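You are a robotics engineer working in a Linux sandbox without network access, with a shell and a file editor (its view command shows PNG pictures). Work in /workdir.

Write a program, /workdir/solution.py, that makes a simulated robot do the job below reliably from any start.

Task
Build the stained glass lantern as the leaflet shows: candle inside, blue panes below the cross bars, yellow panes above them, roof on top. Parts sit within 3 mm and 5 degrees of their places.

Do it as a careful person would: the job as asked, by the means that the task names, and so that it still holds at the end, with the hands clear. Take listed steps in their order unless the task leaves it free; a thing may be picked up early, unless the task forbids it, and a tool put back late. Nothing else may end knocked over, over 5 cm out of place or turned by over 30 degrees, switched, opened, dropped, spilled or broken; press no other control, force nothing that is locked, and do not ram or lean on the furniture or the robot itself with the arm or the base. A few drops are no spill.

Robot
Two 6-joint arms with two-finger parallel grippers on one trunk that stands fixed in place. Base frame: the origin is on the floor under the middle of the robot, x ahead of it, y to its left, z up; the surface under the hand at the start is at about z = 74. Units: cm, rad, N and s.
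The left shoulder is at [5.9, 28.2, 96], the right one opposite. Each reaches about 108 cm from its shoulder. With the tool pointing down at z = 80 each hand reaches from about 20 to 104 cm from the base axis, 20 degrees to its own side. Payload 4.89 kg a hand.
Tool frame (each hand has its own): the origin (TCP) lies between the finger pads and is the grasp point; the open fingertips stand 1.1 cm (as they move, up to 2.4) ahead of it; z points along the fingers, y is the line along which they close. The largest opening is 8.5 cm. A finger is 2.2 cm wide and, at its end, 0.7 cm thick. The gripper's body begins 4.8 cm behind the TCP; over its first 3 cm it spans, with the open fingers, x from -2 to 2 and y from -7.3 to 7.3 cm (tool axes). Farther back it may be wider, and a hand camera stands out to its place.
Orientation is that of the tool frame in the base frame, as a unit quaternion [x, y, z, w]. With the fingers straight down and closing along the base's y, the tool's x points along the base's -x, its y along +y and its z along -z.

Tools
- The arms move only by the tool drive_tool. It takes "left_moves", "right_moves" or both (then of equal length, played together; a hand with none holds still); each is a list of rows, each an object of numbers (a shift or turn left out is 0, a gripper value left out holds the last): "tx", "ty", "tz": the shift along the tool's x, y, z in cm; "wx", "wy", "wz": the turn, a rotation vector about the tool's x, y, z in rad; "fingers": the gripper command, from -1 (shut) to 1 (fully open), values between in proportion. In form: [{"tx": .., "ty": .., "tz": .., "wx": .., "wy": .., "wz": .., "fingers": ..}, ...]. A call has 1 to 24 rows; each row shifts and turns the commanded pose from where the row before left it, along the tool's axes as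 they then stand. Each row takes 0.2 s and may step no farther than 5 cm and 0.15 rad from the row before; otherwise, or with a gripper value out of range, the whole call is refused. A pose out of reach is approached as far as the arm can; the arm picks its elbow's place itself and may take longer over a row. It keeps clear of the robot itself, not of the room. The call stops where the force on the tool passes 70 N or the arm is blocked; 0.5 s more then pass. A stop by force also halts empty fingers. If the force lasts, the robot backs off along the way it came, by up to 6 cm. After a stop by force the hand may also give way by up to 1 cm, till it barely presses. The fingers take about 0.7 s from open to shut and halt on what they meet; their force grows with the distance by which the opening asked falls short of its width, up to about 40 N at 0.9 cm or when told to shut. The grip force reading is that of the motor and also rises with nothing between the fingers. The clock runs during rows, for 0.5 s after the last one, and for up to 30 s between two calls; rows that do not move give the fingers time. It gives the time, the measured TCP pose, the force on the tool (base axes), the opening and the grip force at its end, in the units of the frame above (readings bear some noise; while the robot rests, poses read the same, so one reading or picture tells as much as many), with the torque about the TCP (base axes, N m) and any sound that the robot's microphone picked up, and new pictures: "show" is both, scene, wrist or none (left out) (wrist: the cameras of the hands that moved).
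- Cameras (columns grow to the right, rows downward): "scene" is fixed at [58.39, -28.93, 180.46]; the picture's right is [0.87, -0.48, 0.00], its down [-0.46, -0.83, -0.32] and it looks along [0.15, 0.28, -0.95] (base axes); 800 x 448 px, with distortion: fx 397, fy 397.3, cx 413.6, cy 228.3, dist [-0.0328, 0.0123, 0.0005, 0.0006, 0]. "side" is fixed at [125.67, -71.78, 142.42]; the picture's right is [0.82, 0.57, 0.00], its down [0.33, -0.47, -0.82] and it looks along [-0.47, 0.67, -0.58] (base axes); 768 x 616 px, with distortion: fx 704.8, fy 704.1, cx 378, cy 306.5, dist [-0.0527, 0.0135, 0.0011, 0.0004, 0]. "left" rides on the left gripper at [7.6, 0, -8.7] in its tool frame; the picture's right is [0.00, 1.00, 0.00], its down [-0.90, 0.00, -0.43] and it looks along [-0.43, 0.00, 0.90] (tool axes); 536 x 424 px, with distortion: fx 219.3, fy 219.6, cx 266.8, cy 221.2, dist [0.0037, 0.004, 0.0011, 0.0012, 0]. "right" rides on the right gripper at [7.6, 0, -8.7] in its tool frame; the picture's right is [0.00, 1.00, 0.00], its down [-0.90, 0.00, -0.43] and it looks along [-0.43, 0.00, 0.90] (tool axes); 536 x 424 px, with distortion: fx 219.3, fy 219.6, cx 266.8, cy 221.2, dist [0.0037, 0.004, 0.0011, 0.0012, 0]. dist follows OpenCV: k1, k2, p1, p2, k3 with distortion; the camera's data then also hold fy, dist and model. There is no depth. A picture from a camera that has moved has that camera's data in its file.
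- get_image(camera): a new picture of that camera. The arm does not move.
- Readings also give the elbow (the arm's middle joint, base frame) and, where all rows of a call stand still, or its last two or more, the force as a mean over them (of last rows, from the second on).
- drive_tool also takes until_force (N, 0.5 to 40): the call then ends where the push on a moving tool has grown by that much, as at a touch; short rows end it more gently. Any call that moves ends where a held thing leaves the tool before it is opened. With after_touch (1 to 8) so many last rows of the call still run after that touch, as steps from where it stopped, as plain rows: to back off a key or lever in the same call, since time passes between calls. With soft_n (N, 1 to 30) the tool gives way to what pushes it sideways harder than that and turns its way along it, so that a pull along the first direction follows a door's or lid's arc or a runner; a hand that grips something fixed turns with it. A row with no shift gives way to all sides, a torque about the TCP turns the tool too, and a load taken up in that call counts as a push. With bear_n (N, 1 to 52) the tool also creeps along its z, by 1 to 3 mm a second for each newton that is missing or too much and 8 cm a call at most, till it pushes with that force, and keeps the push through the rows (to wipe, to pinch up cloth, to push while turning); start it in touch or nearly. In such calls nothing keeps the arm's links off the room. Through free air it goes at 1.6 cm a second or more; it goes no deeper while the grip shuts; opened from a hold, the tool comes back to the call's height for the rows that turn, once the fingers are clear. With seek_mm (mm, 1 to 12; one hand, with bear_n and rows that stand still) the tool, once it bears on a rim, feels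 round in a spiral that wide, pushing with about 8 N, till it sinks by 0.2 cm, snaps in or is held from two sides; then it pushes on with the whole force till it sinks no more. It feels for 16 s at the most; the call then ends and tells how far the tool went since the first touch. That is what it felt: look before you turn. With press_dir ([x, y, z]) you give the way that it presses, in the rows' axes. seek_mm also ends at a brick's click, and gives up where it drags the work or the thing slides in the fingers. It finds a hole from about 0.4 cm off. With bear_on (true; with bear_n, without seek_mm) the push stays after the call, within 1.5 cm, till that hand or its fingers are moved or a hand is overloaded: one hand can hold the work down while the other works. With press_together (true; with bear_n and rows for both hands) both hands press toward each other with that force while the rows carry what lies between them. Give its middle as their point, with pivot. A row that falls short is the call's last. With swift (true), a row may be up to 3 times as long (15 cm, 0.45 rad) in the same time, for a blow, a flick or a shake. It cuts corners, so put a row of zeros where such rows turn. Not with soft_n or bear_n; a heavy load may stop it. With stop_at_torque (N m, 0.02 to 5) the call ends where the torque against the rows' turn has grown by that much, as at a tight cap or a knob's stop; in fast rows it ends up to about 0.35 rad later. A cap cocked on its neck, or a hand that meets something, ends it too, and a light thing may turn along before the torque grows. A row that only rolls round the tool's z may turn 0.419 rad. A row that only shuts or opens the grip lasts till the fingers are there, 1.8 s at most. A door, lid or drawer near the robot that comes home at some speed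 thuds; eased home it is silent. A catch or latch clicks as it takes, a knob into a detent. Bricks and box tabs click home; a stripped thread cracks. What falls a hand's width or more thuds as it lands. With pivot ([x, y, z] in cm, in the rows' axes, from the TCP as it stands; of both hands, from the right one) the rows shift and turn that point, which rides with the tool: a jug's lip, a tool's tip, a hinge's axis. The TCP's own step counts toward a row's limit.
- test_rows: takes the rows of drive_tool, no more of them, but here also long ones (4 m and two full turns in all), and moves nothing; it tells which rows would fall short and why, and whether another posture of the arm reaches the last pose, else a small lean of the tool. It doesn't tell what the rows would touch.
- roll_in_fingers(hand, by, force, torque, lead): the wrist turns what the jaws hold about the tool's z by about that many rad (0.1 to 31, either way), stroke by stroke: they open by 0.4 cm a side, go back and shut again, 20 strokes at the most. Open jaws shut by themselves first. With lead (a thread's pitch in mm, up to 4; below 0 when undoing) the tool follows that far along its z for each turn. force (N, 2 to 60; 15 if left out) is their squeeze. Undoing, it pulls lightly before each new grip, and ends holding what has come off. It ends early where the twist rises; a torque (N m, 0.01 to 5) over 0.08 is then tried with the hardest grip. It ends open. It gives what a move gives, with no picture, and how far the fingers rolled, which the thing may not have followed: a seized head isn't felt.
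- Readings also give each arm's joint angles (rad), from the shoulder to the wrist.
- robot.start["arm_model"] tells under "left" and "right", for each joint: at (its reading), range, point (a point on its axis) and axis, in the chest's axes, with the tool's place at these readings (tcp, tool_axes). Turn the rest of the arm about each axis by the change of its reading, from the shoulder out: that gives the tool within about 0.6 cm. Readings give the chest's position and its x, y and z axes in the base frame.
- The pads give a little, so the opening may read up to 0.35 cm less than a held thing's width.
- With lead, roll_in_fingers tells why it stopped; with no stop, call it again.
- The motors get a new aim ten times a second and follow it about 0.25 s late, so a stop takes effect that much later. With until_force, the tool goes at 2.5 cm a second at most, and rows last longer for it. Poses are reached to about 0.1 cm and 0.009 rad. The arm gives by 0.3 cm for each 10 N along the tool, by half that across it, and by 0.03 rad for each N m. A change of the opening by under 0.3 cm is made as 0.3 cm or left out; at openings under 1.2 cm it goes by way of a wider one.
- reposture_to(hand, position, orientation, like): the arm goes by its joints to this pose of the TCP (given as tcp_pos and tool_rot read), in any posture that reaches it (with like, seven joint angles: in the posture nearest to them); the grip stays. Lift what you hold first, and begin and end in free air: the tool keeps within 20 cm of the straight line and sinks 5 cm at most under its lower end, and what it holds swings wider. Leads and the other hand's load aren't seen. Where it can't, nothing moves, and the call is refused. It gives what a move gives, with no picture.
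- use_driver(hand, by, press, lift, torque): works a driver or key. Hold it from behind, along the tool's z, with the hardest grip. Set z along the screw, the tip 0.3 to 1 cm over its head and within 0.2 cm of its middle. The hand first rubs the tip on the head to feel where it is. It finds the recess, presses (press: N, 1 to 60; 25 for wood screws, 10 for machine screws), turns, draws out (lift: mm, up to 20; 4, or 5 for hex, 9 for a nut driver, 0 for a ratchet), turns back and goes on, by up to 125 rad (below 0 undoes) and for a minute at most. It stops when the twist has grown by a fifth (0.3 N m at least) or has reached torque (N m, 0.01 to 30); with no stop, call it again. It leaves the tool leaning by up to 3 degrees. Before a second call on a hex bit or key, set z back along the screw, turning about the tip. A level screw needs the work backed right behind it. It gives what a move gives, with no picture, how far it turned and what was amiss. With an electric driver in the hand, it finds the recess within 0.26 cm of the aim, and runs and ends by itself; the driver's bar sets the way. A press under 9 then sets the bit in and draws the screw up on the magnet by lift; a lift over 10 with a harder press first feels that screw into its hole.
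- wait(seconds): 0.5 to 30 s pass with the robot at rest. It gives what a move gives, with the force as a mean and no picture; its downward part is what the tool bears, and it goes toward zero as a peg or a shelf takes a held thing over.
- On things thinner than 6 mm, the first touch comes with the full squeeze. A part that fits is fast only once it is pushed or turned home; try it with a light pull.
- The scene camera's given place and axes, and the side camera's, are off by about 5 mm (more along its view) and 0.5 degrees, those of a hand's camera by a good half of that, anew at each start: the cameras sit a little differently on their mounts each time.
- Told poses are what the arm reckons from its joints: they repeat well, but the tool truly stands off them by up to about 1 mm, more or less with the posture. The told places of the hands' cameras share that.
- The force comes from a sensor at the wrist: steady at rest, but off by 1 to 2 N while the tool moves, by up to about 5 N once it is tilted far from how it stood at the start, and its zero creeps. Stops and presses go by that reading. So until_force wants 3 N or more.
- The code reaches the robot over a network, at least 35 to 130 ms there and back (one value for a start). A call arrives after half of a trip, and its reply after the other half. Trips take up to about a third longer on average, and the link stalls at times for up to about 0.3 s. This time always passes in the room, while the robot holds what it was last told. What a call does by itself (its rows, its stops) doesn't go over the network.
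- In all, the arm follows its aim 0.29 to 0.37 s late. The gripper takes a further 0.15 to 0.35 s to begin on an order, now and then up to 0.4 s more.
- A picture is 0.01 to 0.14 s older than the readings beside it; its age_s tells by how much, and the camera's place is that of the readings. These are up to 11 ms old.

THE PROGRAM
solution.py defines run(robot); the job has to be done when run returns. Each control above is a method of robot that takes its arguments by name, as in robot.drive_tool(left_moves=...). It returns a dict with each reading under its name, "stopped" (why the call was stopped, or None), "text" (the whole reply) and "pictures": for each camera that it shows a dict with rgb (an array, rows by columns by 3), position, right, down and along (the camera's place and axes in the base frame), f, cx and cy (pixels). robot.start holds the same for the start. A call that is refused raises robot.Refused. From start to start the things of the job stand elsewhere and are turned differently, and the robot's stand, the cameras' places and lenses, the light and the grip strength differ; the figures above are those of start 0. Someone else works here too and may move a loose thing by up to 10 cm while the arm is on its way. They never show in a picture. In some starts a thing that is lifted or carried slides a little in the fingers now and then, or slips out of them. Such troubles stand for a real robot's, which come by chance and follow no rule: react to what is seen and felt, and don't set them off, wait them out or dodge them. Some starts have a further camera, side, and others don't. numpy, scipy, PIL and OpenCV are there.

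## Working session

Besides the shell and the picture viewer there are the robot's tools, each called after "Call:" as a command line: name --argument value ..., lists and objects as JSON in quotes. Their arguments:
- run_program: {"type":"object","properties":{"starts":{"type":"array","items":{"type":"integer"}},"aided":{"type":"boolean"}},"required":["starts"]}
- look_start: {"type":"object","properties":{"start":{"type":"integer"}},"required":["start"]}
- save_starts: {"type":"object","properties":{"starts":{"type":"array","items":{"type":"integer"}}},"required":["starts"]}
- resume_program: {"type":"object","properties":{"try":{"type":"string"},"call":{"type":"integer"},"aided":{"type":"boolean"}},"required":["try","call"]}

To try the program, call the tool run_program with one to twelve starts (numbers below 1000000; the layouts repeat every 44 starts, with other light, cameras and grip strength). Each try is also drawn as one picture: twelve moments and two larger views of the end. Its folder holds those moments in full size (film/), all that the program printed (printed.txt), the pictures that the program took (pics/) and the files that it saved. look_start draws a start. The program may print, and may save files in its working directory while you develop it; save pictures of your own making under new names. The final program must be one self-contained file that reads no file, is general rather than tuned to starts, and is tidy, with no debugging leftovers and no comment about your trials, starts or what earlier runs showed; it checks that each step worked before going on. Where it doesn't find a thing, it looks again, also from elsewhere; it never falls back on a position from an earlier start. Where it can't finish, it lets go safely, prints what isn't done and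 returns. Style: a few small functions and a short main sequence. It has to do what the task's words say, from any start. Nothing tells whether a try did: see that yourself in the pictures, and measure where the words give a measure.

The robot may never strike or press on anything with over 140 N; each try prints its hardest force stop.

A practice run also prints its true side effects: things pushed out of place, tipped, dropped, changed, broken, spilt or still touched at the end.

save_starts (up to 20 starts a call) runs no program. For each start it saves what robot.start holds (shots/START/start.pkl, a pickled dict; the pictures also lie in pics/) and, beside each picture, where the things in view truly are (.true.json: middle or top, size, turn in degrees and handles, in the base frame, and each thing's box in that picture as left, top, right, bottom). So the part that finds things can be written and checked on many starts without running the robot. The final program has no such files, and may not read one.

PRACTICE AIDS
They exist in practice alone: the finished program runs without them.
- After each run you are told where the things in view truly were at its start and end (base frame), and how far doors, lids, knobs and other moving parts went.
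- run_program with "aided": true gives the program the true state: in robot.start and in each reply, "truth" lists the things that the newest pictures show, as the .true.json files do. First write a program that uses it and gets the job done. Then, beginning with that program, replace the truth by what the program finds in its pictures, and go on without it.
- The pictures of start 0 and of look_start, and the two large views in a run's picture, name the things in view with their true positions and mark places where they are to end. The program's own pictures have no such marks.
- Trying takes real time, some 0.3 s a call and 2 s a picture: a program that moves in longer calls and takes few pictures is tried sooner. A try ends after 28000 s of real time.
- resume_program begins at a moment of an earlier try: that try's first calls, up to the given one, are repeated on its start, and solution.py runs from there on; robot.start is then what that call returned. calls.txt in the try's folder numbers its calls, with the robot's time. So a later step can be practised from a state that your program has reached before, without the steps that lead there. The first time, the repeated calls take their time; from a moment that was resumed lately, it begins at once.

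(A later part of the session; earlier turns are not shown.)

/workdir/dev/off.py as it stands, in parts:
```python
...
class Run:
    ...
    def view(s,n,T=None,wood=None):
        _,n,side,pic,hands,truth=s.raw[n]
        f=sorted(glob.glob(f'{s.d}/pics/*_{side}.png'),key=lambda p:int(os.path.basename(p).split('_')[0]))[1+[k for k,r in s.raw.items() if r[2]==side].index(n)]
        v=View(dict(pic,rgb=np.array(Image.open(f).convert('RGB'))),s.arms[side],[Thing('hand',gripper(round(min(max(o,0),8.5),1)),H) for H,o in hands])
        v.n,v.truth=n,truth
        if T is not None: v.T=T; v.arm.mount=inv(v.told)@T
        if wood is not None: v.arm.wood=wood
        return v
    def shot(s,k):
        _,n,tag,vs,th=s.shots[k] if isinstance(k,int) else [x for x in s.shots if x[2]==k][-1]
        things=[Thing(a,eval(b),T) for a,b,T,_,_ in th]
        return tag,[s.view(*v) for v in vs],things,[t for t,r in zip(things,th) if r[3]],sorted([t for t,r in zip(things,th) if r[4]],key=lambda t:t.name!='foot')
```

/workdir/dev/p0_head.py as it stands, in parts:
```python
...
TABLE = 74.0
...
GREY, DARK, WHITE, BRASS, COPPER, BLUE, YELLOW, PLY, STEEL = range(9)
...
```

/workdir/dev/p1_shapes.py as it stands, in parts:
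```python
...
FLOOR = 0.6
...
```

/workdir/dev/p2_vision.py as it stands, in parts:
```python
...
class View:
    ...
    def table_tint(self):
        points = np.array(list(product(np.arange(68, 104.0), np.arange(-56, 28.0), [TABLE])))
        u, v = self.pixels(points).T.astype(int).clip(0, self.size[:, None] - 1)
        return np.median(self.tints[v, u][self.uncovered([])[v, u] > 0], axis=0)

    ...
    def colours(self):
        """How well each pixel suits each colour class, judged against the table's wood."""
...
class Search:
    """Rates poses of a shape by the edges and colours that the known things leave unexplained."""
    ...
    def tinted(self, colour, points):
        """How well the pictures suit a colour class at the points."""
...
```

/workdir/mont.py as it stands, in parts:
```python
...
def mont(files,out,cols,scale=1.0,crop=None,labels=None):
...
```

```bash
cd /workdir; for s in 71 73; do echo == $s; grep "DROP\|SETBACK\|examine\|restage\|hand over\|nudge\| install" runs/016_start$s/out.txt | cut -c1-190 | tail -48; done
```

```text
== 71
194 362s c74 SETBACK the right hand was stopped on its way @ survey rise follow
236 432s c94  examine post s 0.54 [ 72.09 -37.68  82.15] tilt 0 loose [ERR [-0.013  0.016  0.049]]
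236 432s c94 install post [ 72.09 -37.68  82.15] to [ 3.8 -3.8  0.8]
259 486s c101 install post [ 78.49 -45.08  82.1 ] to [-3.8  3.8  0.8]
283 530s c104 install post [ 79.02 -38.33  82.1 ] to [3.8 3.8 0.8]
306 574s c110 install blue pane [79.61 21.62 77.3 ] by left 1
314 595s c113 DROP blue pane left [81.19 22.32 88.81]
316 598s c113 SETBACK the blue pane slipped out of the left hand @ install install fetch pass_on hand_over travel move follow check_hold
359 677s c139  examine blue pane s 0.69 [82.76 22.85 77.32] tilt 4 loose [ERR [-0.043 -0.048  0.018]]
367 694s c146  examine blue pane s 0.69 [72.88 16.31 78.1 ] tilt 37 loose 
368 704s c146 install blue pane [72.88 16.31 78.1 ] to [ 0.  -3.8  3.2]
395 762s c151 install blue pane [82.76 22.85 77.32] by left 1
409 791s c152  hand over blue pane to right at [72.42  6.35 94.4 ] [ERR [ 0.019  0.053 -0.099]]
436 842s c155 install blue pane [84.81 21.64 77.3 ] by left 1
439 848s c156 SETBACK the blue pane is not where it was @ install install fetch pass_on pick pick grasp miss
482 926s c179  examine blue pane s 0.75 [84.95 21.64 77.29] tilt 5 loose [ERR [-0.049 -0.064 -0.008]]
483 933s c180 install blue pane [84.95 21.64 77.29] by left 1
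497 960s c181  hand over blue pane to right at [72.14  6.6  94.44] [ERR [ 0.041 -0.001 -0.056]]
521 1007s c184 install blue pane [84.56 12.42 77.3 ] by right 2
536 1034s c186  hand over blue pane to left at [72.1   4.09 82.02] [ERR [ 0.001 -0.013  0.025]]
549 1057s c187  hand over blue pane to right at [71.87  4.79 81.87] [ERR [-0.03  -0.009  0.067]]
574 1109s c190 install cross bar [69.07  2.93 75.1 ] to [ 0.  -3.8  8.6]
600 1157s c195 install cross bar [74.2   3.01 75.1 ] to [-3.8  0.   8.6]
624 1206s c199 install cross bar [79.44  3.06 75.1 ] to [3.8 0.  8.6]
648 1252s c202 install cross bar [84.71  3.07 75.1 ] to [0.  3.8 8.6]
658 1269s c205 DROP cross bar right [80.66 -1.64 89.03]
660 1271s c205 SETBACK the cross bar slipped out of the right hand @ install install insert travel move follow check_hold
704 1354s c237  examine cross bar s 0.42 [82.74  0.8  75.1 ] tilt 0 level [ERR [ 0.041  0.102 -0.2  ]]
704 1354s c237 install cross bar [82.74  0.8  75.1 ] to [0.  3.8 8.6]
730 1414s c242 install yellow pane [68.94 12.43 77.3 ] to [ 0.  -3.8  9.6]
757 1469s c247 install yellow pane [74.41 12.61 77.3 ] to [-3.8  0.   9.6]
761 1477s c248 SETBACK the yellow pane is not where it was @ install install fetch pick pick grasp miss
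801 1554s c275  examine yellow pane s 0.37 [75.51 12.12 77.1 ] tilt 15 loose [ERR [ 0.912 -0.278 -0.201]]
802 1562s c275 install yellow pane [75.51 12.12 77.1 ] to [-3.8  0.   9.6]
812 1577s c275 SETBACK the right hand missed the yellow pane @ install install fetch pick pick grasp
852 1662s c305  examine yellow pane s 0.65 [75.06 12.43 77.33] tilt 5 loose [ERR [-0.035 -0.074  0.034]]
853 1670s c305 install yellow pane [75.06 12.43 77.33] to [-3.8  0.   9.6]
861 1687s c307 DROP yellow pane right [77.03  5.62 88.9 ]
863 1689s c307 SETBACK the yellow pane slipped out of the right hand @ install install insert travel move follow check_hold
903 1764s c334  examine yellow pane s 0.42 [73.38 13.33 78.38] tilt 48 loose 
905 1773s c334 install yellow pane [70.15 21.64 77.3 ] to [-3.8  0.   9.6]
908 1779s c335 SETBACK the yellow pane is not where it was @ install install fetch pick pick grasp miss
948 1856s c363  examine yellow pane s 0.64 [70.3  21.65 77.32] tilt 5 loose [ERR [ 0.002 -0.055  0.019]]
956 1874s c369  examine yellow pane s 0.39 [74.79 13.61 78.56] tilt 13 loose 
957 1883s c369 install yellow pane [74.79 13.61 78.56] to [-3.8  0.   9.6]
967 1897s c370 SETBACK the right hand missed the yellow pane @ install install fetch pick pick grasp
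967 1897s c370 install yellow pane [74.74 12.84 78.56] to [-3.8  0.   9.6]
975 1911s c370 SETBACK the right hand missed the yellow pane @ install install fetch pick pick grasp
== 73
33 64s c55  restage cross bar [ 79.52 -15.8   74.5 ] by right to [ 94.1  -13.51  74.  ] [0.]
63 142s c59 install sleeve [ 76.46 -33.55  76.  ] to [0.  0.  2.6]
85 180s c60 install candle [ 75.97 -40.56  77.8 ] to [0. 0. 3.]
110 226s c62 install post [ 76.45 -48.09  82.1 ] to [ 3.8 -3.8  0.8]
118 239s c63 DROP post right [ 76.55 -48.04  86.09]
120 241s c63 SETBACK the post slipped out of the right hand @ install install fetch pick pick rise follow check_hold
123 246s c63 SETBACK the right hand was stopped on its way @ survey rise follow
163 314s c83  examine post s 0.62 [ 76.5  -48.14  81.86] tilt 0 loose [ERR [ 0.004 -0.038 -0.238]]
163 314s c83 install post [ 76.5  -48.14  81.86] to [ 3.8 -3.8  0.8]
185 360s c85 install post [ 75.95 -54.87  82.1 ] to [3.8 3.8 0.8]
208 407s c91 install post [ 83.52 -48.58  82.1 ] to [-3.8 -3.8  0.8]
231 448s c94 install post [ 83.01 -55.35  82.1 ] to [-3.8  3.8  0.8]
253 491s c97 install blue pane [84.64  2.5  77.3 ] to [3.8 0.  3.2]
266 516s c100 DROP blue pane right [ 87.86 -21.97  94.01]
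268 518s c100 SETBACK the blue pane slipped out of the right hand @ install install insert move follow check_hold
293 553s c101 SETBACK the two trays are not to be seen @ survey find_trays
335 628s c131  examine blue pane s 0.83 [101.02 -16.46  74.02] tilt 91 loose 
337 640s c133 install blue pane [89.81  2.49 77.3 ] by right 2
345 657s c134 SETBACK the blue pane slipped out of the right hand @ install install fetch pass_on pick pick rise follow check_hold
387 736s c160  examine blue pane s 0.73 [89.93  2.51 77.35] tilt 0 loose [ERR [0.132 0.008 0.046]]
398 757s c166  examine blue pane s 0.84 [101.05 -16.46  73.99] tilt 91 loose 
400 767s c167 install blue pane [89.93  2.51 77.35] by left 1
413 792s c168  hand over blue pane to right at [76.7  -3.11 94.68] [ERR [ 0.096 -0.009 -0.021]]
438 843s c172 install blue pane [84.62 11.68 77.3 ] by right 2
453 871s c174  hand over blue pane to left at [71.95 -5.44 82.16] [ERR [ 0.046 -0.136 -0.042]]
466 895s c175  hand over blue pane to right at [72.02 -5.01 81.98] [ERR [ 0.022 -0.114 -0.016]]
490 948s c179 install blue pane [89.8 11.6 77.3] by left 3
506 978s c181  hand over blue pane to right at [72.09 -3.11 82.02] [ERR [ 0.091 -0.015  0.022]]
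519 1004s c181  hand over blue pane to left at [71.94 -4.43 83.28] [ERR [-0.059 -0.33  -0.115]]
530 1024s c182 SETBACK the blue pane has slid in the left hand @ install install fetch pass_on hand_over
538 1037s c183  hand over blue pane to right at [ 71.72 -10.85  82.11] [ERR [ 0.02  -0.051  0.409]]
551 1060s c184  hand over blue pane to left at [ 71.68 -11.09  82.  ] [ERR [-0.015 -0.095  0.397]]
565 1084s c185  hand over blue pane to right at [72.07 -4.78 81.82] [ERR [ 0.07  -0.077  0.423]]
593 1143s c190 SETBACK no hand can bring a blue pane @ install install fetch bring_near
619 1181s c191 SETBACK the two trays are not to be seen @ survey find_trays
661 1256s c220  examine blue pane s 0.83 [101.03 -16.46  74.01] tilt 91 loose 
665 1270s c224 SETBACK no hand can bring a blue pane @ install install fetch bring_near
709 1352s c253  examine blue pane s 0.83 [101.04 -16.46  73.99] tilt 89 loose 
713 1366s c256 SETBACK no hand can bring a blue pane @ install install fetch bring_near
739 1401s c257 SETBACK the two trays are not to be seen @ survey find_trays
781 1480s c287  examine blue pane s 0.83 [101.   -16.47  74.05] tilt 91 loose 
785 1493s c290 SETBACK no hand can bring a blue pane @ install install fetch bring_near
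```

```bash
cd /workdir; for s in 69 68 74; do echo == $s; grep "DROP\|SETBACK\|examine\|restage\|nudge" runs/016_start$s/out.txt | cut -c1-170 | head -36; done; cat dev/e9.py; cat dev/dbg.py
```

```text
== 69
56 114s c36 DROP sleeve right [ 70.   -38.99  79.2 ]
58 117s c36 SETBACK the sleeve slipped out of the right hand @ install install fetch pick pick rise follow check_hold
98 183s c53  examine sleeve s 0.48 [ 69.94 -38.96  76.  ] tilt 0 level [ERR [-0.059  0.045 -0.   ]]
260 506s c79 DROP blue pane right [ 88.67 -27.83  92.94]
262 509s c79 SETBACK the blue pane slipped out of the right hand @ install install insert settle follow check_hold
305 593s c106  examine blue pane s 0.70 [ 88.83 -27.73  79.63] tilt 1 loose 
315 619s c110 DROP blue pane right [83.3  -8.63 88.93]
317 621s c110 SETBACK the blue pane slipped out of the right hand @ install install insert travel move follow check_hold
358 696s c135  examine blue pane s 0.38 [86.19 -2.5  77.65] tilt 23 loose [ERR [ 1.29 -0.1   0.35]]
391 770s c139 SETBACK the right hand missed the blue pane @ install install fetch pick pick grasp
399 786s c139 SETBACK the right hand missed the blue pane @ install install fetch pick pick grasp
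441 858s c159  examine blue pane s 0.61 [85.92  6.65 77.41] tilt 1 loose [ERR [ 0.022 -0.048  0.106]]
450 876s c164  examine blue pane s 0.54 [85.75 -2.46 77.42] tilt 5 loose [ERR [-0.046 -0.062  0.117]]
458 893s c169  examine yellow pane s 0.59 [75.53  6.55 77.43] tilt 1 loose [ERR [ 0.035 -0.048  0.132]]
466 911s c174  examine yellow pane s 0.58 [75.6  -2.63 77.43] tilt 1 loose [ERR [ 0.003 -0.033  0.125]]
474 929s c180  examine yellow pane s 0.56 [70.34  6.46 77.44] tilt 1 loose [ERR [ 0.038 -0.043  0.139]]
482 947s c185  examine yellow pane s 0.60 [70.41 -2.7  77.42] tilt 1 loose 
492 967s c191  examine cross bar s 0.41 [ 79.11 -10.56  74.99] tilt 4 loose [ERR [ 0.011  0.041 -0.113]]
503 989s c198  examine cross bar s 0.49 [ 70.75 -12.04  75.09] tilt 9 loose 
514 1013s c204  examine cross bar s 0.39 [ 86.55 -11.92  75.09] tilt 9 loose [ERR [ 0.053 -0.016 -0.01 ]]
548 1091s c208 DROP blue pane left [85.79  6.68 82.06]
550 1094s c208 SETBACK the blue pane slipped out of the left hand @ install install fetch pass_on pick pick rise follow check_hold
592 1170s c234  examine blue pane s 0.63 [85.91  6.59 77.4 ] tilt 1 loose [ERR [ 0.009 -0.109  0.103]]
601 1189s c239  examine cross bar s 0.43 [ 70.77 -12.07  75.1 ] tilt 0 level 
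612 1211s c246  examine cross bar s 0.50 [ 86.46 -11.93  75.1 ] tilt 0 level [ERR [-0.041 -0.033 -0.   ]]
655 1298s c252 SETBACK the cross bar is not where it was @ install install fetch pick pick grasp miss
697 1379s c280  examine cross bar s 0.39 [ 70.74 -12.08  75.1 ] tilt 0 level 
700 1388s c280 SETBACK the cross bar is not where it was @ install install fetch pick pick grasp miss
742 1468s c307  examine cross bar s 0.41 [ 70.78 -12.07  75.1 ] tilt 0 level 
825 1633s c323 DROP cross bar right [ 82.67 -21.27  92.02]
827 1636s c323 SETBACK the cross bar slipped out of the right hand @ install install insert travel move follow check_hold
871 1717s c353  examine cross bar s 0.41 [ 83.93 -17.5   75.02] tilt 27 loose [ERR [0.033 0.002 0.024]]
871 1717s c355  restage cross bar [ 83.93 -17.5   75.02] by right to [ 81.49 -12.56  74.6 ] [0.]
1013 2014s c381 DROP roof right [ 80.94 -42.44  81.12]
1015 2016s c381 SETBACK the roof slipped out of the right hand @ install install fetch pick pick rise follow check_hold
1058 2096s c414  examine roof s 0.57 [ 80.93 -42.32  77.81] tilt 0 loose 
== 68
58 118s c37 DROP sleeve right [ 80.32 -11.05  80.11]
60 121s c37 SETBACK the sleeve slipped out of the right hand @ install install insert travel move follow check_hold
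100 191s c55  examine sleeve s 0.60 [ 75.03 -17.88  75.4 ] tilt 0 level [ERR [-0.072  0.015  0.   ]]
146 271s c59 DROP candle right [ 80.37 -11.01  83.15]
148 274s c59 SETBACK the candle slipped out of the right hand @ install install insert settle follow check_hold
151 281s c59 SETBACK the right hand was stopped on its way @ survey rise follow
183 356s c86 SETBACK the left camera cannot get a close view @ survey find_fallen examine close_look
223 436s c117  examine candle s 0.19 [104.    11.58  75.64] tilt 83 loose 
223 436s c117 SETBACK the left camera cannot get a close view @ survey find_fallen examine close_look
264 531s c157  examine candle s 0.24 [104.    11.28  75.69] tilt 90 level 
272 550s c162  examine candle s 0.23 [104.15   9.5   75.69] tilt 90 level 
281 570s c166  examine candle s 0.13 [103.01  -3.01  78.05] tilt 71 loose 
290 589s c172  examine candle s 0.21 [103.66  16.08  75.69] tilt 90 level 
290 589s c172 SETBACK the left camera cannot get a close view @ survey find_fallen examine close_look
321 673s c205 SETBACK the left camera cannot get a close view @ survey find_fallen examine close_look
== 74
84 167s c39 DROP candle right [ 83.95 -21.77  83.1 ]
86 170s c39 SETBACK the candle slipped out of the right hand @ install install insert settle follow check_hold
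89 177s c39 SETBACK the right hand was stopped on its way @ survey rise follow
129 268s c80  examine candle s 0.27 [108.11 -11.38  75.68] tilt 90 level 
139 289s c85  examine candle s 0.22 [108.65   0.49  75.57] tilt 99 loose 
148 309s c90  examine candle s 0.27 [108.1  -11.45  75.68] tilt 90 level 
158 331s c95  examine candle s 0.19 [ 73.29 -51.76  78.  ] tilt 8 loose 
167 349s c99  examine candle s 0.27 [108.86   1.99  76.58] tilt 90 loose 
168 356s c99 SETBACK no candle is to be seen @ install install fetch
207 428s c126  examine candle s 0.23 [108.55   0.29  75.69] tilt 90 level 
216 447s c131  examine candle s 0.27 [108.14 -12.35  75.68] tilt 90 level 
225 466s c137  examine candle s 0.24 [108.68   8.74  75.68] tilt 90 level 
234 489s c143  examine candle s 0.26 [108.13 -11.44  75.68] tilt 90 level 
245 512s c149  examine candle s 0.24 [108.53   1.91  75.69] tilt 90 level 
246 522s c149 SETBACK no candle is to be seen @ install install fetch
285 608s c186  examine candle s 0.25 [108.1  -11.37  75.68] tilt 90 level 
295 628s c192  examine candle s 0.23 [108.53   0.24  75.69] tilt 90 level 
304 644s c198  examine candle s 0.23 [108.38   6.83  75.95] tilt 84 loose 
313 663s c203  examine candle s 0.23 [108.54   0.36  75.69] tilt 90 level 
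313 663s c203 SETBACK the left camera cannot get a close view @ survey find_fallen examine close_look
352 761s c243  examine candle s 0.25 [108.14 -12.33  75.69] tilt 90 level 
361 781s c249  examine candle s 0.23 [108.55   0.33  75.68] tilt 90 level 
370 801s c254  examine candle s 0.25 [108.12 -11.26  75.69] tilt 90 level 
379 821s c258  examine candle s 0.22 [108.55   0.21  75.68] tilt 90 level 
389 840s c264  examine candle s 0.26 [108.57   1.99  75.68] tilt 90 level 
390 848s c264 SETBACK no candle is to be seen @ install install fetch
_drive,_pick,_install=Arm.drive,pick,install
P={'sleeve':.5,'candle':.4,'post':.2,'blue pane':.3,'cross bar':.3,'yellow pane':.25,'roof':.3}
class X: seat=None; want=False; rnd=None
def install(bench,seat):
    if seat is not X.seat: X.seat=seat; X.want=X.rnd.random()<P[seat.name]
    return _install(bench,seat)
def pick(bench,arm,part,wanted):
    arm.fuse=None
    if X.want and part.name==X.seat.name: arm.fuse=int(X.rnd.integers(2,26))
    _pick(bench,arm,part,wanted)
def drive(self,poses,**o):
    k=getattr(self,'fuse',None)
    if not self.held or k is None or o: return _drive(self,poses,**o)
    if k>=len(poses): self.fuse-=len(poses); return _drive(self,poses)
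    self.fuse=None; X.want=False
    if k>20: _drive(self,poses[:k-10]); poses=poses[k-10:]; k=10
    line=[self.aim,*poses[:k+3]]
    rows=[dict(zip(("tx","ty","tz","wx","wy","wz"),map(float,(*s[:3,3],*turn_of(s))))) for s in (inv(a)@b for a,b in zip(line,line[1:]))]
    rows[max(0,k-1)]['fingers']=2*min(OPEN,max(1.3,self.width+.8))/OPEN-1
    self.read(self.robot.drive_tool(**{self.side+'_moves':rows})); self.aim=self.T
    DBG.note('DROP',self.held.name,self.side,self.held.middle); self.robot.wait(seconds=.5); self.grip(0)
    return False
Arm.drive=drive
def persist(bench, step, *details):
    for attempt in range(6):
        try:
            if not bench.sure: survey(bench)
            return step(bench, *details)
        except (Setback, bench.left.robot.Refused) as setback:
            DBG.note("SETBACK", setback,'@',*[f.name for f in traceback.extract_tb(setback.__traceback__)[1:]])
            bench.sure, trouble = bench.sure and not isinstance(setback, Lost) and attempt % 2 == 0, setback
    raise Setback(trouble)
_full=run
def run(robot):
    X.rnd=np.random.default_rng(int(robot.start['pictures']['scene']['rgb'].astype(int).sum())); _full(robot)
import pickle, time, traceback
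class Debug:
    def __init__(s):
        s.out=open('out.txt','w',buffering=1); s.log=open('log.pkl','wb'); s.n=0; s.t=0; s.c0=time.process_time(); s.truth=None
        np.set_printoptions(precision=2,suppress=True,linewidth=250)
    def wrap(s,robot):
        class P:
            def __getattr__(_,k):
                f=getattr(robot,k)
                if not callable(f) or k=='Refused': return f
                def g(**a):
                    r=f(**a); s.n+=1; s.t=r.get('t',s.t); s.truth=r.get('truth') or s.truth; return r
                return g
        return P()
    def note(s,*a):
        f=lambda x: np.array2string(x,precision=3 if np.abs(x).max(initial=0)<1 else 2) if isinstance(x,np.ndarray) else ('['+' '.join(map(f,x))+']' if isinstance(x,(list,tuple)) else str(x))
        print('%d %.0fs c%.0f'%(s.n,s.t,time.process_time()-s.c0),*map(f,a),file=s.out)
    def put(s,x): pickle.dump(x,s.log); s.log.flush()
    def view(s,v,pic):
        v.n=s.n
        s.put(('view',s.n,v.arm.side,{k:x for k,x in pic.items() if k!='rgb'},[(h.T,o) for h,o in zip(v.hands,(v.arm.opening,v.arm.other.opening))],pic and s.truth))
    def drive(s,arm,rep,opt):
        miss=arm.T[:3,3]-arm.aim[:3,3]
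        extra=[l for l in rep['text'].split('\n') if not l.startswith(('left_','right_','chest','t:','left joints','right joints')) and 'changed by as much' not in l]
        if opt or rep['stopped'] or extra or norm(miss)>.2: s.note('   drive',arm.side[0],arm.T[:3,3],'miss',miss,'F',arm.force,'w',arm.opening,'STOP' if rep['stopped'] else '',*[e[:260] for e in extra])
    def shot(s,tag,views,shown,bench):
        th=bench.things+[t for t in shown if t not in bench.things]
        s.put(('shot',s.n,tag,[(v.n,v.T,v.arm.wood) for v in views],[(t.name,s.shape(t.shape),t.T,t in shown,t in bench.lantern) for t in th]))
    def error(s,t):
        c=[np.array(x['centre']) for x in s.truth or [] if x['name'].split()[-1]==t.name.split()[-1]]
        m=t.middle
        e=min((m-x for x in c),key=norm,default=None)
        return ['ERR',e] if e is not None and norm(e)<2 else ''
    def shape(s,sh):
        for k,v in globals().items():
            if v is sh: return k
        return 'PANES[BLUE]' if sh is PANES[BLUE] else 'PANES[YELLOW]' if sh is PANES[YELLOW] else 'Shape(box(30,30,0,%g,edges=""),step=3)'%(2*sh.half[2])
DBG=Debug()
```

```bash
cd /workdir; grep -B4 -A4 "survey rise follow" runs/016_start68/out.txt runs/016_start73/out.txt runs/016_start74/out.txt runs/016_start71/out.txt -h | cut -c1-330; echo; grep -B4 "two trays" runs/016_start73/out.txt | cut -c1-200; grep "tray " runs/016_start73/out.txt | cut -c1-100
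```

```text
146 271s c59 DROP candle right [ 80.37 -11.01  83.15]
148 274s c59    grip right 0 -> 0.09 F [-0.8  0.4  3.4]
148 274s c59 SETBACK the candle slipped out of the right hand @ install install insert settle follow check_hold
151 281s c59    drive r [ 80.46 -11.05  87.64] miss [-0.02 -0.03 -3.75] F [-0.6  0.8 -1. ] w 0.0 STOP stopped in row 4 (right hand): the held thing left the tool; the commanded pose is now the measured one
151 281s c59 SETBACK the right hand was stopped on its way @ survey rise follow
155 290s c59    drive r [ 55.83 -37.87 100.09] miss [0.198 0.003 0.09 ] F [-0.6  0.7 -0.3] w 0.0 
157 295s c60    grip right 8.5 -> 8.53 F [-0.4  0.6 -0.3]
176 317s c60 tray 0.27 0.62 [ 77.6 -33.6]
176 317s c60 tray 0.16 0.36 [78.  12.8]
--
120 241s c63    grip right 0 -> 0.0 F [ 0.1 -0.6  3.2]
120 241s c63 SETBACK the post slipped out of the right hand @ install install fetch pick pick rise follow check_hold
122 245s c63    drive l [ 59.98  20.37 100.08] miss [-0.121 -0.144  0.08 ] F [-0.5  0.3  1. ] w 8.52 
123 246s c63    drive r [ 76.55 -48.08  93.72] miss [-0.05  0.   -4.14] F [ 0.  -0.6  0. ] w 0.0 STOP stopped in row 3 (right hand): the held thing left the tool; the commanded pose is now the measured one
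123 246s c63 SETBACK the right hand was stopped on its way @ survey rise follow
124 248s c63    drive l [ 59.93  20.38 106.11] miss [-0.171 -0.134  0.11 ] F [ 0.  -0.5 -0.4] w 8.52 
129 256s c63    grip right 8.5 -> 8.52 F [ 0.1 -0.7 -0.3]
133 260s c64    drive l [ 71.85  19.86 102.59] miss [-0.15 -0.14  0.09] F [-0.7  0.4  0.9] w 8.52 
135 261s c64    drive l [ 82.87  17.83 102.57] miss [-0.13 -0.17  0.07] F [-0.4  0.1  0.3] w 8.52 
--
84 167s c39 DROP candle right [ 83.95 -21.77  83.1 ]
86 170s c39    grip right 0 -> 0.09 F [-0.1  0.   3.8]
86 170s c39 SETBACK the candle slipped out of the right hand @ install install insert settle follow check_hold
89 177s c39    drive r [ 83.95 -21.86  87.24] miss [ 0.02 -0.08 -4.19] F [ 0.4 -0.2  0.5] w 0.0 STOP stopped in row 3 (right hand): the held thing left the tool; the commanded pose is now the measured one
89 177s c39 SETBACK the right hand was stopped on its way @ survey rise follow
95 192s c39    grip right 8.5 -> 8.53 F [ 0.1 -0.2  0.9]
114 210s c40 tray 0.25 0.64 [ 82.  -44.4]
114 210s c40 tray 0.24 0.56 [82.4  2.8]
114 210s c41     best_fit [0.598 0.558 0.557 0.558 0.558]
--
191 358s c74    grip right 0 -> 0.0 F [-0.3 -0.1  2.7]
191 358s c74 SETBACK the post slipped out of the right hand @ install install fetch pick pick rise follow check_hold
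192 360s c74    drive l [ 54.7   30.34 105.9 ] miss [-0.181 -0.094 -0.1  ] F [1.  0.1 0.3] w 8.51 
194 362s c74    drive r [ 72.   -37.71  93.54] miss [-0.06  0.02 -4.33] F [-0.6 -0.3  0.4] w 0.0 STOP stopped in row 3 (right hand): the held thing left the tool; the commanded pose is now the measured one
194 362s c74 SETBACK the right hand was stopped on its way @ survey rise follow
195 364s c74    drive l [ 54.7   30.35 105.94] miss [-0.181 -0.084 -0.06 ] F [0.2 0.2 0.5] w 8.51 
196 366s c74    drive l [54.73 30.34 99.87] miss [-0.151 -0.094 -0.13 ] F [ 0.2 -0.2  0.8] w 8.51 
200 373s c74    grip right 8.5 -> 8.51 F [-0.3  0.1  0.6]
204 377s c74    drive l [ 73.87  12.16 102.57] miss [-0.13  0.16  0.07] F [0.  0.2 0.6] w 8.51 

274 532s c101    grip right 8.5 -> 8.52 F [-0.5 -0.1 -0.6]
284 543s c101    drive l [ 60.82  21.82 102.5 ] miss [-0.18 -0.18  0.  ] F [ 0.2 -0.3  1. ] w 8.52 
293 553s c101 tray 0.29 0.67 [ 82.8 -44.4]
293 553s c101 tray 0.04 0.29 [66.8 27.6]
293 553s c101 SETBACK the two trays are not to be seen @ survey find_trays
--
608 1167s c191    drive l [ 78.95  -3.72 102.56] miss [-0.05  0.28  0.06] F [0.7 0.1 0.2] w 8.52 
610 1170s c191    drive l [ 60.88  22.16 102.49] miss [-0.12  0.16 -0.01] F [ 0.  -0.6  0.2] w 8.52 
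619 1181s c191 tray 0.29 0.66 [ 82.8 -44.4]
619 1181s c191 tray 0.04 0.28 [66.8 26.4]
619 1181s c191 SETBACK the two trays are not to be seen @ survey find_trays
--
737 1398s c256    drive r [ 84.83 -12.   102.34] miss [-0.17  0.   -0.16] F [ 1.  -0.8 -0.1] w 8.52 
739 1401s c256    drive r [ 64.86 -39.91 102.31] miss [-0.14  0.09 -0.19] F [ 0.  -0.7 -1.5] w 8.52 
739 1401s c257 tray 0.29 0.65 [ 82.8 -44.4]
739 1401s c257 tray 0.04 0.28 [66.8 27.6]
739 1401s c257 SETBACK the two trays are not to be seen @ survey find_trays
20 22s c1 tray 0.18 0.55 [ 82.8 -44.4]
20 22s c1 tray 0.23 0.47 [82.   2.4]
148 277s c64 tray 0.26 0.65 [ 82.8 -44.4]
148 277s c64 tray 0.25 0.55 [82.   2.4]
293 553s c101 tray 0.29 0.67 [ 82.8 -44.4]
293 553s c101 tray 0.04 0.29 [66.8 27.6]
317 582s c102 tray 0.29 0.71 [ 82.8 -44.4]
317 582s c102 tray 0.23 0.38 [82.4  2.4]
370 690s c135 tray 0.29 0.71 [ 82.8 -44.4]
370 690s c135 tray 0.24 0.46 [82.   2.4]
619 1181s c191 tray 0.29 0.66 [ 82.8 -44.4]
619 1181s c191 tray 0.04 0.28 [66.8 26.4]
643 1210s c192 tray 0.28 0.71 [ 82.8 -44.4]
643 1210s c192 tray 0.25 0.36 [82.   2.4]
691 1305s c225 tray 0.29 0.72 [ 82.8 -44.4]
691 1305s c225 tray 0.27 0.44 [82.   2.4]
739 1401s c257 tray 0.29 0.65 [ 82.8 -44.4]
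739 1401s c257 tray 0.04 0.28 [66.8 27.6]
763 1431s c258 tray 0.29 0.71 [ 82.8 -44.4]
763 1431s c258 tray 0.25 0.36 [82.   2.4]
```

```bash
cd /workdir/dev; cat off.py sv.py h2.py h5.py; cat rs.py
```

```text
"""offline helpers"""
import pickle,glob,sys,os,time
sys.path.append('/workdir'); from mont import mont
D='/workdir/dev/'
for f in sorted(glob.glob(D+'p[0-9]_*.py')): exec(compile(open(f).read(),f,'exec'))
np.set_printoptions(precision=3,suppress=True,linewidth=200)
class FA:
    def __init__(s,side): s.side=side; s.mount=np.eye(4); s.tone=None
def mkT(p,R): T=np.eye(4); T[:3,:3]=R; T[:3,3]=p; return T
def oldviews(run):
    L=pickle.load(open(glob.glob(f'/workdir/runs/{run}/log.pkl')[0],'rb')); arms={s:FA(s) for s in('left','right')}; V=[]
    for l in L:
        hands=[Thing('hand',gripper(round(min(8.5,l['w']),1)),mkT(l['p'],l['R']))]
        if l.get('other'): hands.append(Thing('hand',gripper(round(min(8.5,l['other'][2]),1)),mkT(*l['other'][:2])))
        v=View(l['pic'],arms[l['side']],hands); v.truth=l['truth']; v.tag=l['tag']; V.append(v)
    return V
def overlay(v,shown,things=(),s=3,pad=12,gain=1.2,full=False,hand=False):
    P=[v.edges_of(t,things)[0] for t in shown]
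    if hand: P+=[carry(h.T,h.shape.points) for h in v.hands]
    uv=v.pixels(np.vstack(P)); uv=uv[v.within(uv,0)]
    if full or not len(uv): lo,hi=np.array([0,0]),v.size
    else: lo=np.maximum(0,uv.min(0)-pad).astype(int); hi=np.minimum(v.size,uv.max(0)+pad).astype(int)
    s=min(s,900/(hi-lo).max())
    im=cv2.resize(v.rgb[lo[1]:hi[1],lo[0]:hi[0]],None,fx=s,fy=s,interpolation=cv2.INTER_CUBIC); im=np.ascontiguousarray(np.clip(im*gain,0,255).astype(np.uint8))
    for p in (uv-lo+.5)*s-.5: cv2.circle(im,(int(round(p[0])),int(round(p[1]))),1 if s>2 else 0,(0,255,0),-1)
    return im
import json
from PIL import Image
class NODBG:
    verbose=True
    def note(s,*a):
        f=lambda x: np.array2string(x,precision=3 if np.abs(x).max(initial=0)<1 else 2) if isinstance(x,np.ndarray) else ('['+' '.join(map(f,x))+']' if isinstance(x,(list,tuple)) else str(x))
        if s.verbose: print(*map(f,a))
    def __getattr__(s,k): return lambda *a,**k: None
DBG=NODBG()
def records(run):
    d=glob.glob(f'/workdir/runs/{run}')[0]; R=[]
    with open(d+'/log.pkl','rb') as f:
        while True:
            try: R.append(pickle.load(f))
            except Exception: break
    return d,R
class Run:
    def __init__(s,run):
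        s.d,s.R=records(run); s.arms={k:FA(k) for k in('left','right')}; s.raw={r[1]:r for r in s.R if r[0]=='view'}; s.shots=[r for r in s.R if r[0]=='shot']
        s.truth=next((r[5] for r in s.raw.values() if r[5]),None)
    def view(s,n,T=None,wood=None):
        _,n,side,pic,hands,truth=s.raw[n]
        f=sorted(glob.glob(f'{s.d}/pics/*_{side}.png'),key=lambda p:int(os.path.basename(p).split('_')[0]))[1+[k for k,r in s.raw.items() if r[2]==side].index(n)]
        v=View(dict(pic,rgb=np.array(Image.open(f).convert('RGB'))),s.arms[side],[Thing('hand',gripper(round(min(max(o,0),8.5),1)),H) for H,o in hands])
        v.n,v.truth=n,truth
        if T is not None: v.T=T; v.arm.mount=inv(v.told)@T
        if wood is not None: v.arm.wood=wood
        return v
    def shot(s,k):
        _,n,tag,vs,th=s.shots[k] if isinstance(k,int) else [x for x in s.shots if x[2]==k][-1]
        things=[Thing(a,eval(b),T) for a,b,T,_,_ in th]
        return tag,[s.view(*v) for v in vs],things,[t for t,r in zip(things,th) if r[3]],sorted([t for t,r in zip(things,th) if r[4]],key=lambda t:t.name!='foot')
"""show shots: run:call,call  (overlay)"""
from off import *
ims=[];labs=[]
for a in sys.argv[1:]:
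    run,ns=a.split(':'); r=Run(run.replace('_','_start'))
    for n in ns.split(','):
        k=[i for i,s in enumerate(r.shots) if s[1]==int(n)][-1]
        tag,V,things,shown,lan=r.shot(k)
        for v in V[-3:]:
            ims.append(overlay(v,shown,things,s=float(os.environ.get('S',3)),pad=int(os.environ.get('P',25)))); labs.append(f'{run} {v.n} {tag} {v.arm.side}')
mont(ims,'/tmp/a.png',min(int(os.environ.get('C',2)),len(ims)),1,labels=labs)
from off import *
from rs import RB
def bench_of(things,lan):
    b=Bench(RB); b.things+=things; b.lantern+=lan; b.surveys=int(os.environ.get('SEED',2))
    b.racks=[[t] for t in sorted([t for t in things if t.name=='tray'],key=lambda t:t.T[1,3])]
    return b
def unmarked(things): return [t for t in things if not(t.name=='surroundings' and t.T[0,3]<100 and -55<t.T[1,3]<30 and t.shape.half[2]<7.9)]
def load(run):
    r=Run(run); k=[i for i,s in enumerate(r.shots) if s[2] in('overview','survey')][-1]
    tag,V,things,shown,lan=r.shot(k)
    return r,V,bench_of(unmarked(things),lan),V[-1].truth
if __name__=='__main__':
  for run in sys.argv[1:]:
    r,V,b,truth=load(run)
    pts=(b.area(.6,14,22)[:,None]+np.arange(.3,8,.6)[:,None]*(0,0,1)).reshape(-1,3)
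    for name,kind in KINDS.items():
      lack=b.lacking(name)
      if lack<=0: continue
      for masked in (b.things,[t for t in b.things if t.name==name]):
        S=Search(V,masked)
        t0=time.time(); rating,Q=climb(b,kind.shape,S,tumbled(b,kind,S,pts,200000)); mid=kind.shape.middles(Q); out=[]
        for i in peaks(rating,mid,lack+2,2.5):
            c=[x for x in truth if x['name'].split()[-1]==name.split()[-1]]; x=min(c,key=lambda x:norm(x['centre']-mid[i]),default=None)
            t=Thing(name,kind.shape,Q[i]); e=norm(x['centre']-mid[i]) if x else 0
            out.append('%.2f/%.2f g%.1f e%.1f'%(rating[i],support([t],V,b.things),min(t.gap(o) for o in b.things),e)+(' t%.0f/%d'%(np.degrees(np.arccos(Q[i][2,2])),x['tilt'] if x else 0) if e<2.5 else ''))
        print(run[-2:],name[:6],lack,'%.0fs'%(time.time()-t0),' | '.join(out),flush=True)
"""replay recorded examinations"""
from h2 import *
import off
for a in sys.argv[1:]:
    run,*ns=a.split(':'); r=Run(run.replace('_','_start'))
    for k,s in enumerate(r.shots):
        if s[2].startswith('examine') and (not ns or str(s[1]) in ns[0].split(',')):
            tag,V,things,shown,lan=r.shot(k); p=shown[0]; b=bench_of([t for t in things if t is not p],lan)
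            it=iter(V); off.close_look=lambda *a:next(it); b.park=lambda a:0; L=[]; off.DBG.note=lambda *a:L.append(a)
            examine(b,p.name,p.T)
            c=[x for x in V[-1].truth or [] if x['name'].split()[-1]==p.name.split()[-1]]; x=min(c,key=lambda x:norm(x['centre']-L[-1][3]),default=None)
            print(run,s[1],*L[-1][1:-1],x and 'e%.2f T%d'%(norm(x['centre']-L[-1][3]),x['tilt']),np.array([l[1].max() for l in L[:4]]),L[-3][1],L[-2][1],flush=True)
"""replay the survey on recorded views"""
import off; from off import *
class RB:
    start={'arm_model':{s:{'point':[[6,y,0]]} for s,y in(('left',42),('right',-42))},'chest position':[0,0,96],
       **{s+k:v for s in('left','right') for k,v in(('_tcp_pos',[60,0,100]),('_tool_rot',[0,1,0,0]),('_width',8.5),('_wrist_force',[0,0,0]))}}
def replay(run):
    r=Run(run); ns=iter(r.raw)
    b=Bench(RB); r.arms={'left':b.left,'right':b.right}
    Arm.travel=lambda *a,**k:None; Arm.look=lambda s:r.view(next(ns)); Arm.room=lambda *a,**k:2; b.park=lambda a:0
    try: survey(b)
    except Setback as e: print(run,'SETBACK',e)
    return r,b
NAMES={'lantern foot':'foot','candle sleeve':'sleeve','battery candle':'candle','corner post':'post','lantern pane':'pane','cross bar':'bar'}
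def errors(truth,b):
    out={}
    for t in truth:
        k=NAMES.get(t['name'])
        if k: out.setdefault(k,[]).append(min([norm(x.middle[:2]-t['centre'][:2]) for x in b.things if x.name.endswith(k)],default=99))
    return ' '.join('%s %.2f'%(k,max(v)) for k,v in out.items())
if __name__=='__main__':
  DBG.verbose=len(sys.argv)==2; note=DBG.note
  for run in sys.argv[1:]:
    L=[]
    def n2(*a):
        note(*a)
        if a[0]=='slots': L.append('%.2f'%a[1].max(0).min())
        if a[0]=='mount': L.append('m%.2f,%d'%(a[-1].max(),(a[-1]>a[-1].max()-.04).sum()))
    DBG.note=n2; c=time.process_time()
    r,b=replay(run)
    print(run,errors(r.truth,b),len(b.things),*L,'cpu %.0f'%(time.process_time()-c),flush=True)
    if b.sure: pickle.dump([(t.name,t.T,t.shape.half) for t in b.things],open(f'/tmp/w{run.split("start")[1]}.pkl','wb'))
```

```bash
cd /workdir/dev; cat > t1.py <<'E'
from off import *
r=Run('016_start73')
k=[i for i,s in enumerate(r.shots) if s[2]=='survey'][2]
tag,V,things,shown,lan=r.shot(k)
wood={v.arm.side:v.arm.wood for v in V}; mount={v.arm.side:v.arm.mount for v in V}
ns=[n for n in r.raw if 270<n<=293]; print(ns,wood)
W=[r.view(n) for n in ns]
for v in W: v.T=v.told@mount[v.arm.side]
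for a in r.arms.values():
    print(a.side,[v.table_tint()[:2] for v in W if v.arm is a]); a.wood=np.median([v.table_tint()[:2] for v in W if v.arm is a],axis=0)
S=Search(W,lan)
ground = np.array(list(product(np.arange(50, 115.0), np.arange(-85, 55.0), [TABLE + FLOOR])))
plan = np.maximum(S.tinted(PLY, ground), S.tinted(COPPER, ground)).reshape(65, 140)
ims=[v.rgb.astype(np.uint8) for v in W[2:5]]+[np.dstack([(v.colours[...,PLY]*255).astype(np.uint8)]*3) for v in W[2:4]]+[cv2.resize(np.dstack([(plan[::-1,::-1]*255).astype(np.uint8)]*3),None,fx=3.8,fy=3.8)]
mont(ims,'/tmp/a.png',3,.8)
E
python t1.py
```

```text
[275, 277, 279, 281, 283, 286, 288, 290, 292] {'right': array([ 0.282, -0.376], dtype=float32), 'left': array([ 0.271, -0.388], dtype=float32)}
left [array([ 0.245, -0.347], dtype=float32), array([ 0.258, -0.35 ], dtype=float32), array([ 0.262, -0.36 ], dtype=float32)]
right [array([ 0.279, -0.374], dtype=float32), array([ 0.282, -0.376], dtype=float32), array([ 0.296, -0.388], dtype=float32), array([ 0.284, -0.376], dtype=float32), array([ 0.268, -0.344], dtype=float32), array([ 0.28 , -0.352], dtype=float32)]
```

View /tmp/a.png

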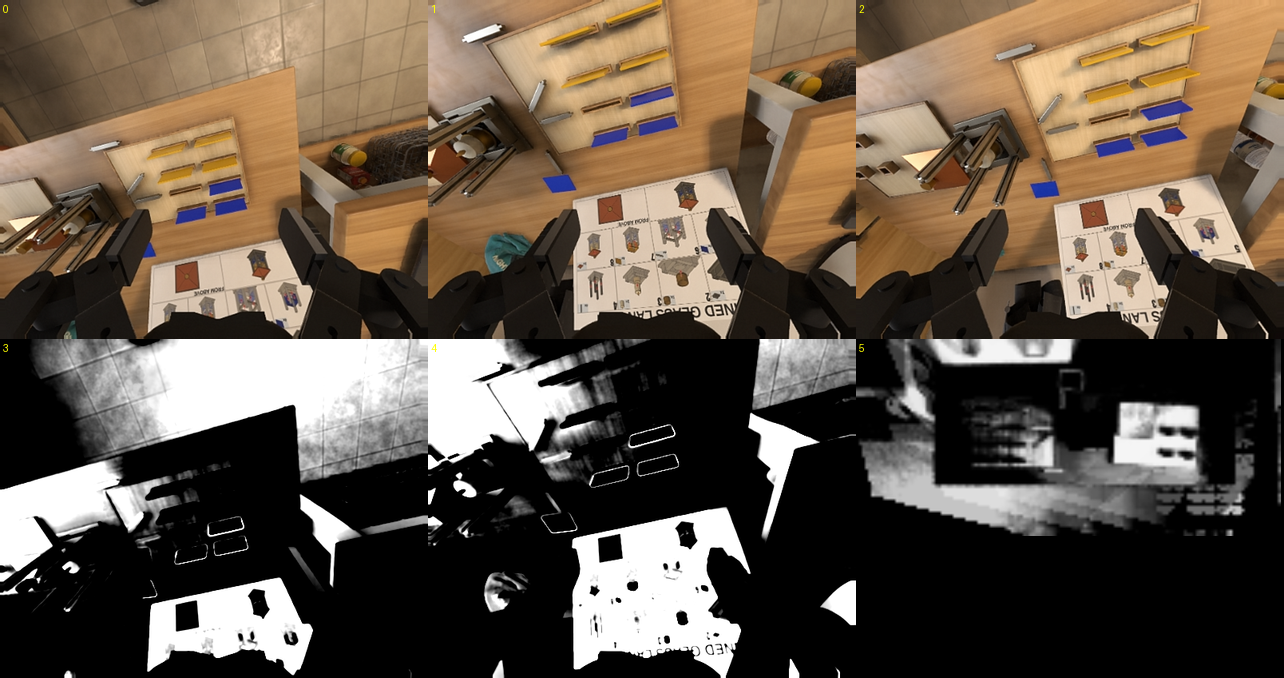

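```bash
cd /workdir/dev; sed -n '/^757 /,/^812 /p' ../runs/016_start71/out.txt | grep -v "drive\|best_fit" | cut -c1-200; S=4 P=30 C=3 python sv.py 016_71:801 016_69:358 016_71:903
```

```text
757 1469s c247 install yellow pane [74.41 12.61 77.3 ] to [-3.8  0.   9.6]
760 1477s c248    grip right 1.8 -> 1.79 F [0.5 0.1 0.1]
761 1477s c248   locate yellow pane s 0.53 0.25 at [74.4  12.58 77.3 ] moved [-0.026  0.005 -0.   ] -0.001 [ERR [-0.199  0.184 -0.   ]]
761 1477s c248 SETBACK the yellow pane is not where it was @ install install fetch pick pick grasp miss
767 1490s c249    grip right 8.5 -> 8.51 F [ 0.2 -0.2  0.4]
786 1511s c249 tray 0.26 0.68 [ 78.4 -34. ]
786 1511s c249 tray 0.26 0.53 [76.8 12.4]
786 1511s c251   locate roof s 0.48 0.48 at [ 82.99 -27.74  77.9 ] moved [ 0.004  0.056 -0.   ] -0.006 
786 1511s c251 sweep roof [0.527 0.059 0.031] [[ 82.99 -27.74  77.9 ]]
786 1511s c251 slots [[0.014 0.    0.029 0.014]]
786 1511s c251 slots [[0.    0.    0.    0.    0.    0.    0.    0.   ]
 [0.107 0.374 0.396 0.462 0.072 0.068 0.062 0.053]]
786 1511s c262   locate foot s 0.35 0.33 at [ 81.28 -12.59  75.6 ] moved [-0.021  0.067 -0.   ] -0.002 [ERR [-0.115  0.007  0.   ]]
788 1528s c263   locate foot s 0.48 0.44 at [ 81.33 -12.51  75.6 ] moved [ 0.09  -0.042  0.   ] 0.003 [ERR [-0.067  0.094  0.   ]]
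790 1532s c264   locate foot s 0.50 0.49 at [ 81.3  -12.51  75.6 ] moved [-0.006  0.033 -0.   ] 0.002 [ERR [-0.101  0.09   0.   ]]
792 1535s c265   locate foot s 0.48 0.45 at [ 81.36 -12.55  75.6 ] moved [-0.036 -0.065 -0.   ] 0.003 [ERR [-0.038  0.05   0.   ]]
792 1535s c268   locate foot s 0.47 0.44 at [ 81.33 -12.52  75.6 ] moved [0.029 0.034 0.   ] -0.004 [ERR [-0.07   0.081  0.   ]]
792 1535s c269 sweep sleeve [] []
792 1535s c269 sweep candle [] []
792 1535s c269 sweep post [] []
792 1535s c269 sweep blue pane [] []
792 1535s c269 sweep yellow pane [] []
792 1535s c269 sweep cross bar [] []
801 1554s c275  examine yellow pane s 0.37 [75.51 12.12 77.1 ] tilt 15 loose [ERR [ 0.912 -0.278 -0.201]]
802 1562s c275 install yellow pane [75.51 12.12 77.1 ] to [-3.8  0.   9.6]
803 1564s c275    grip right 1.8 -> 1.79 F [1.  0.3 0.6]
805 1567s c275   locate yellow pane s 0.45 0.49 at [75.45 12.66 77.1 ] moved [-0.535 -0.061  0.064] -0.001 [ERR [ 0.849  0.261 -0.201]]
807 1568s c275   locate yellow pane s 0.47 0.47 at [75.45 12.61 77.1 ] moved [ 0.053  0.    -0.005] 0.002 [ERR [ 0.849  0.207 -0.201]]
808 1570s c275    settle miss [ 0.107  0.01  -0.011] 0
810 1574s c275    grip right 0 -> 0.48 F [-2.1 -0.3  2.4]
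811 1576s c275    grip right 1.8 -> 1.79 F [ 0.3 -1.1  0. ]
812 1577s c275 SETBACK the right hand missed the yellow pane @ install install fetch pick pick grasp
```

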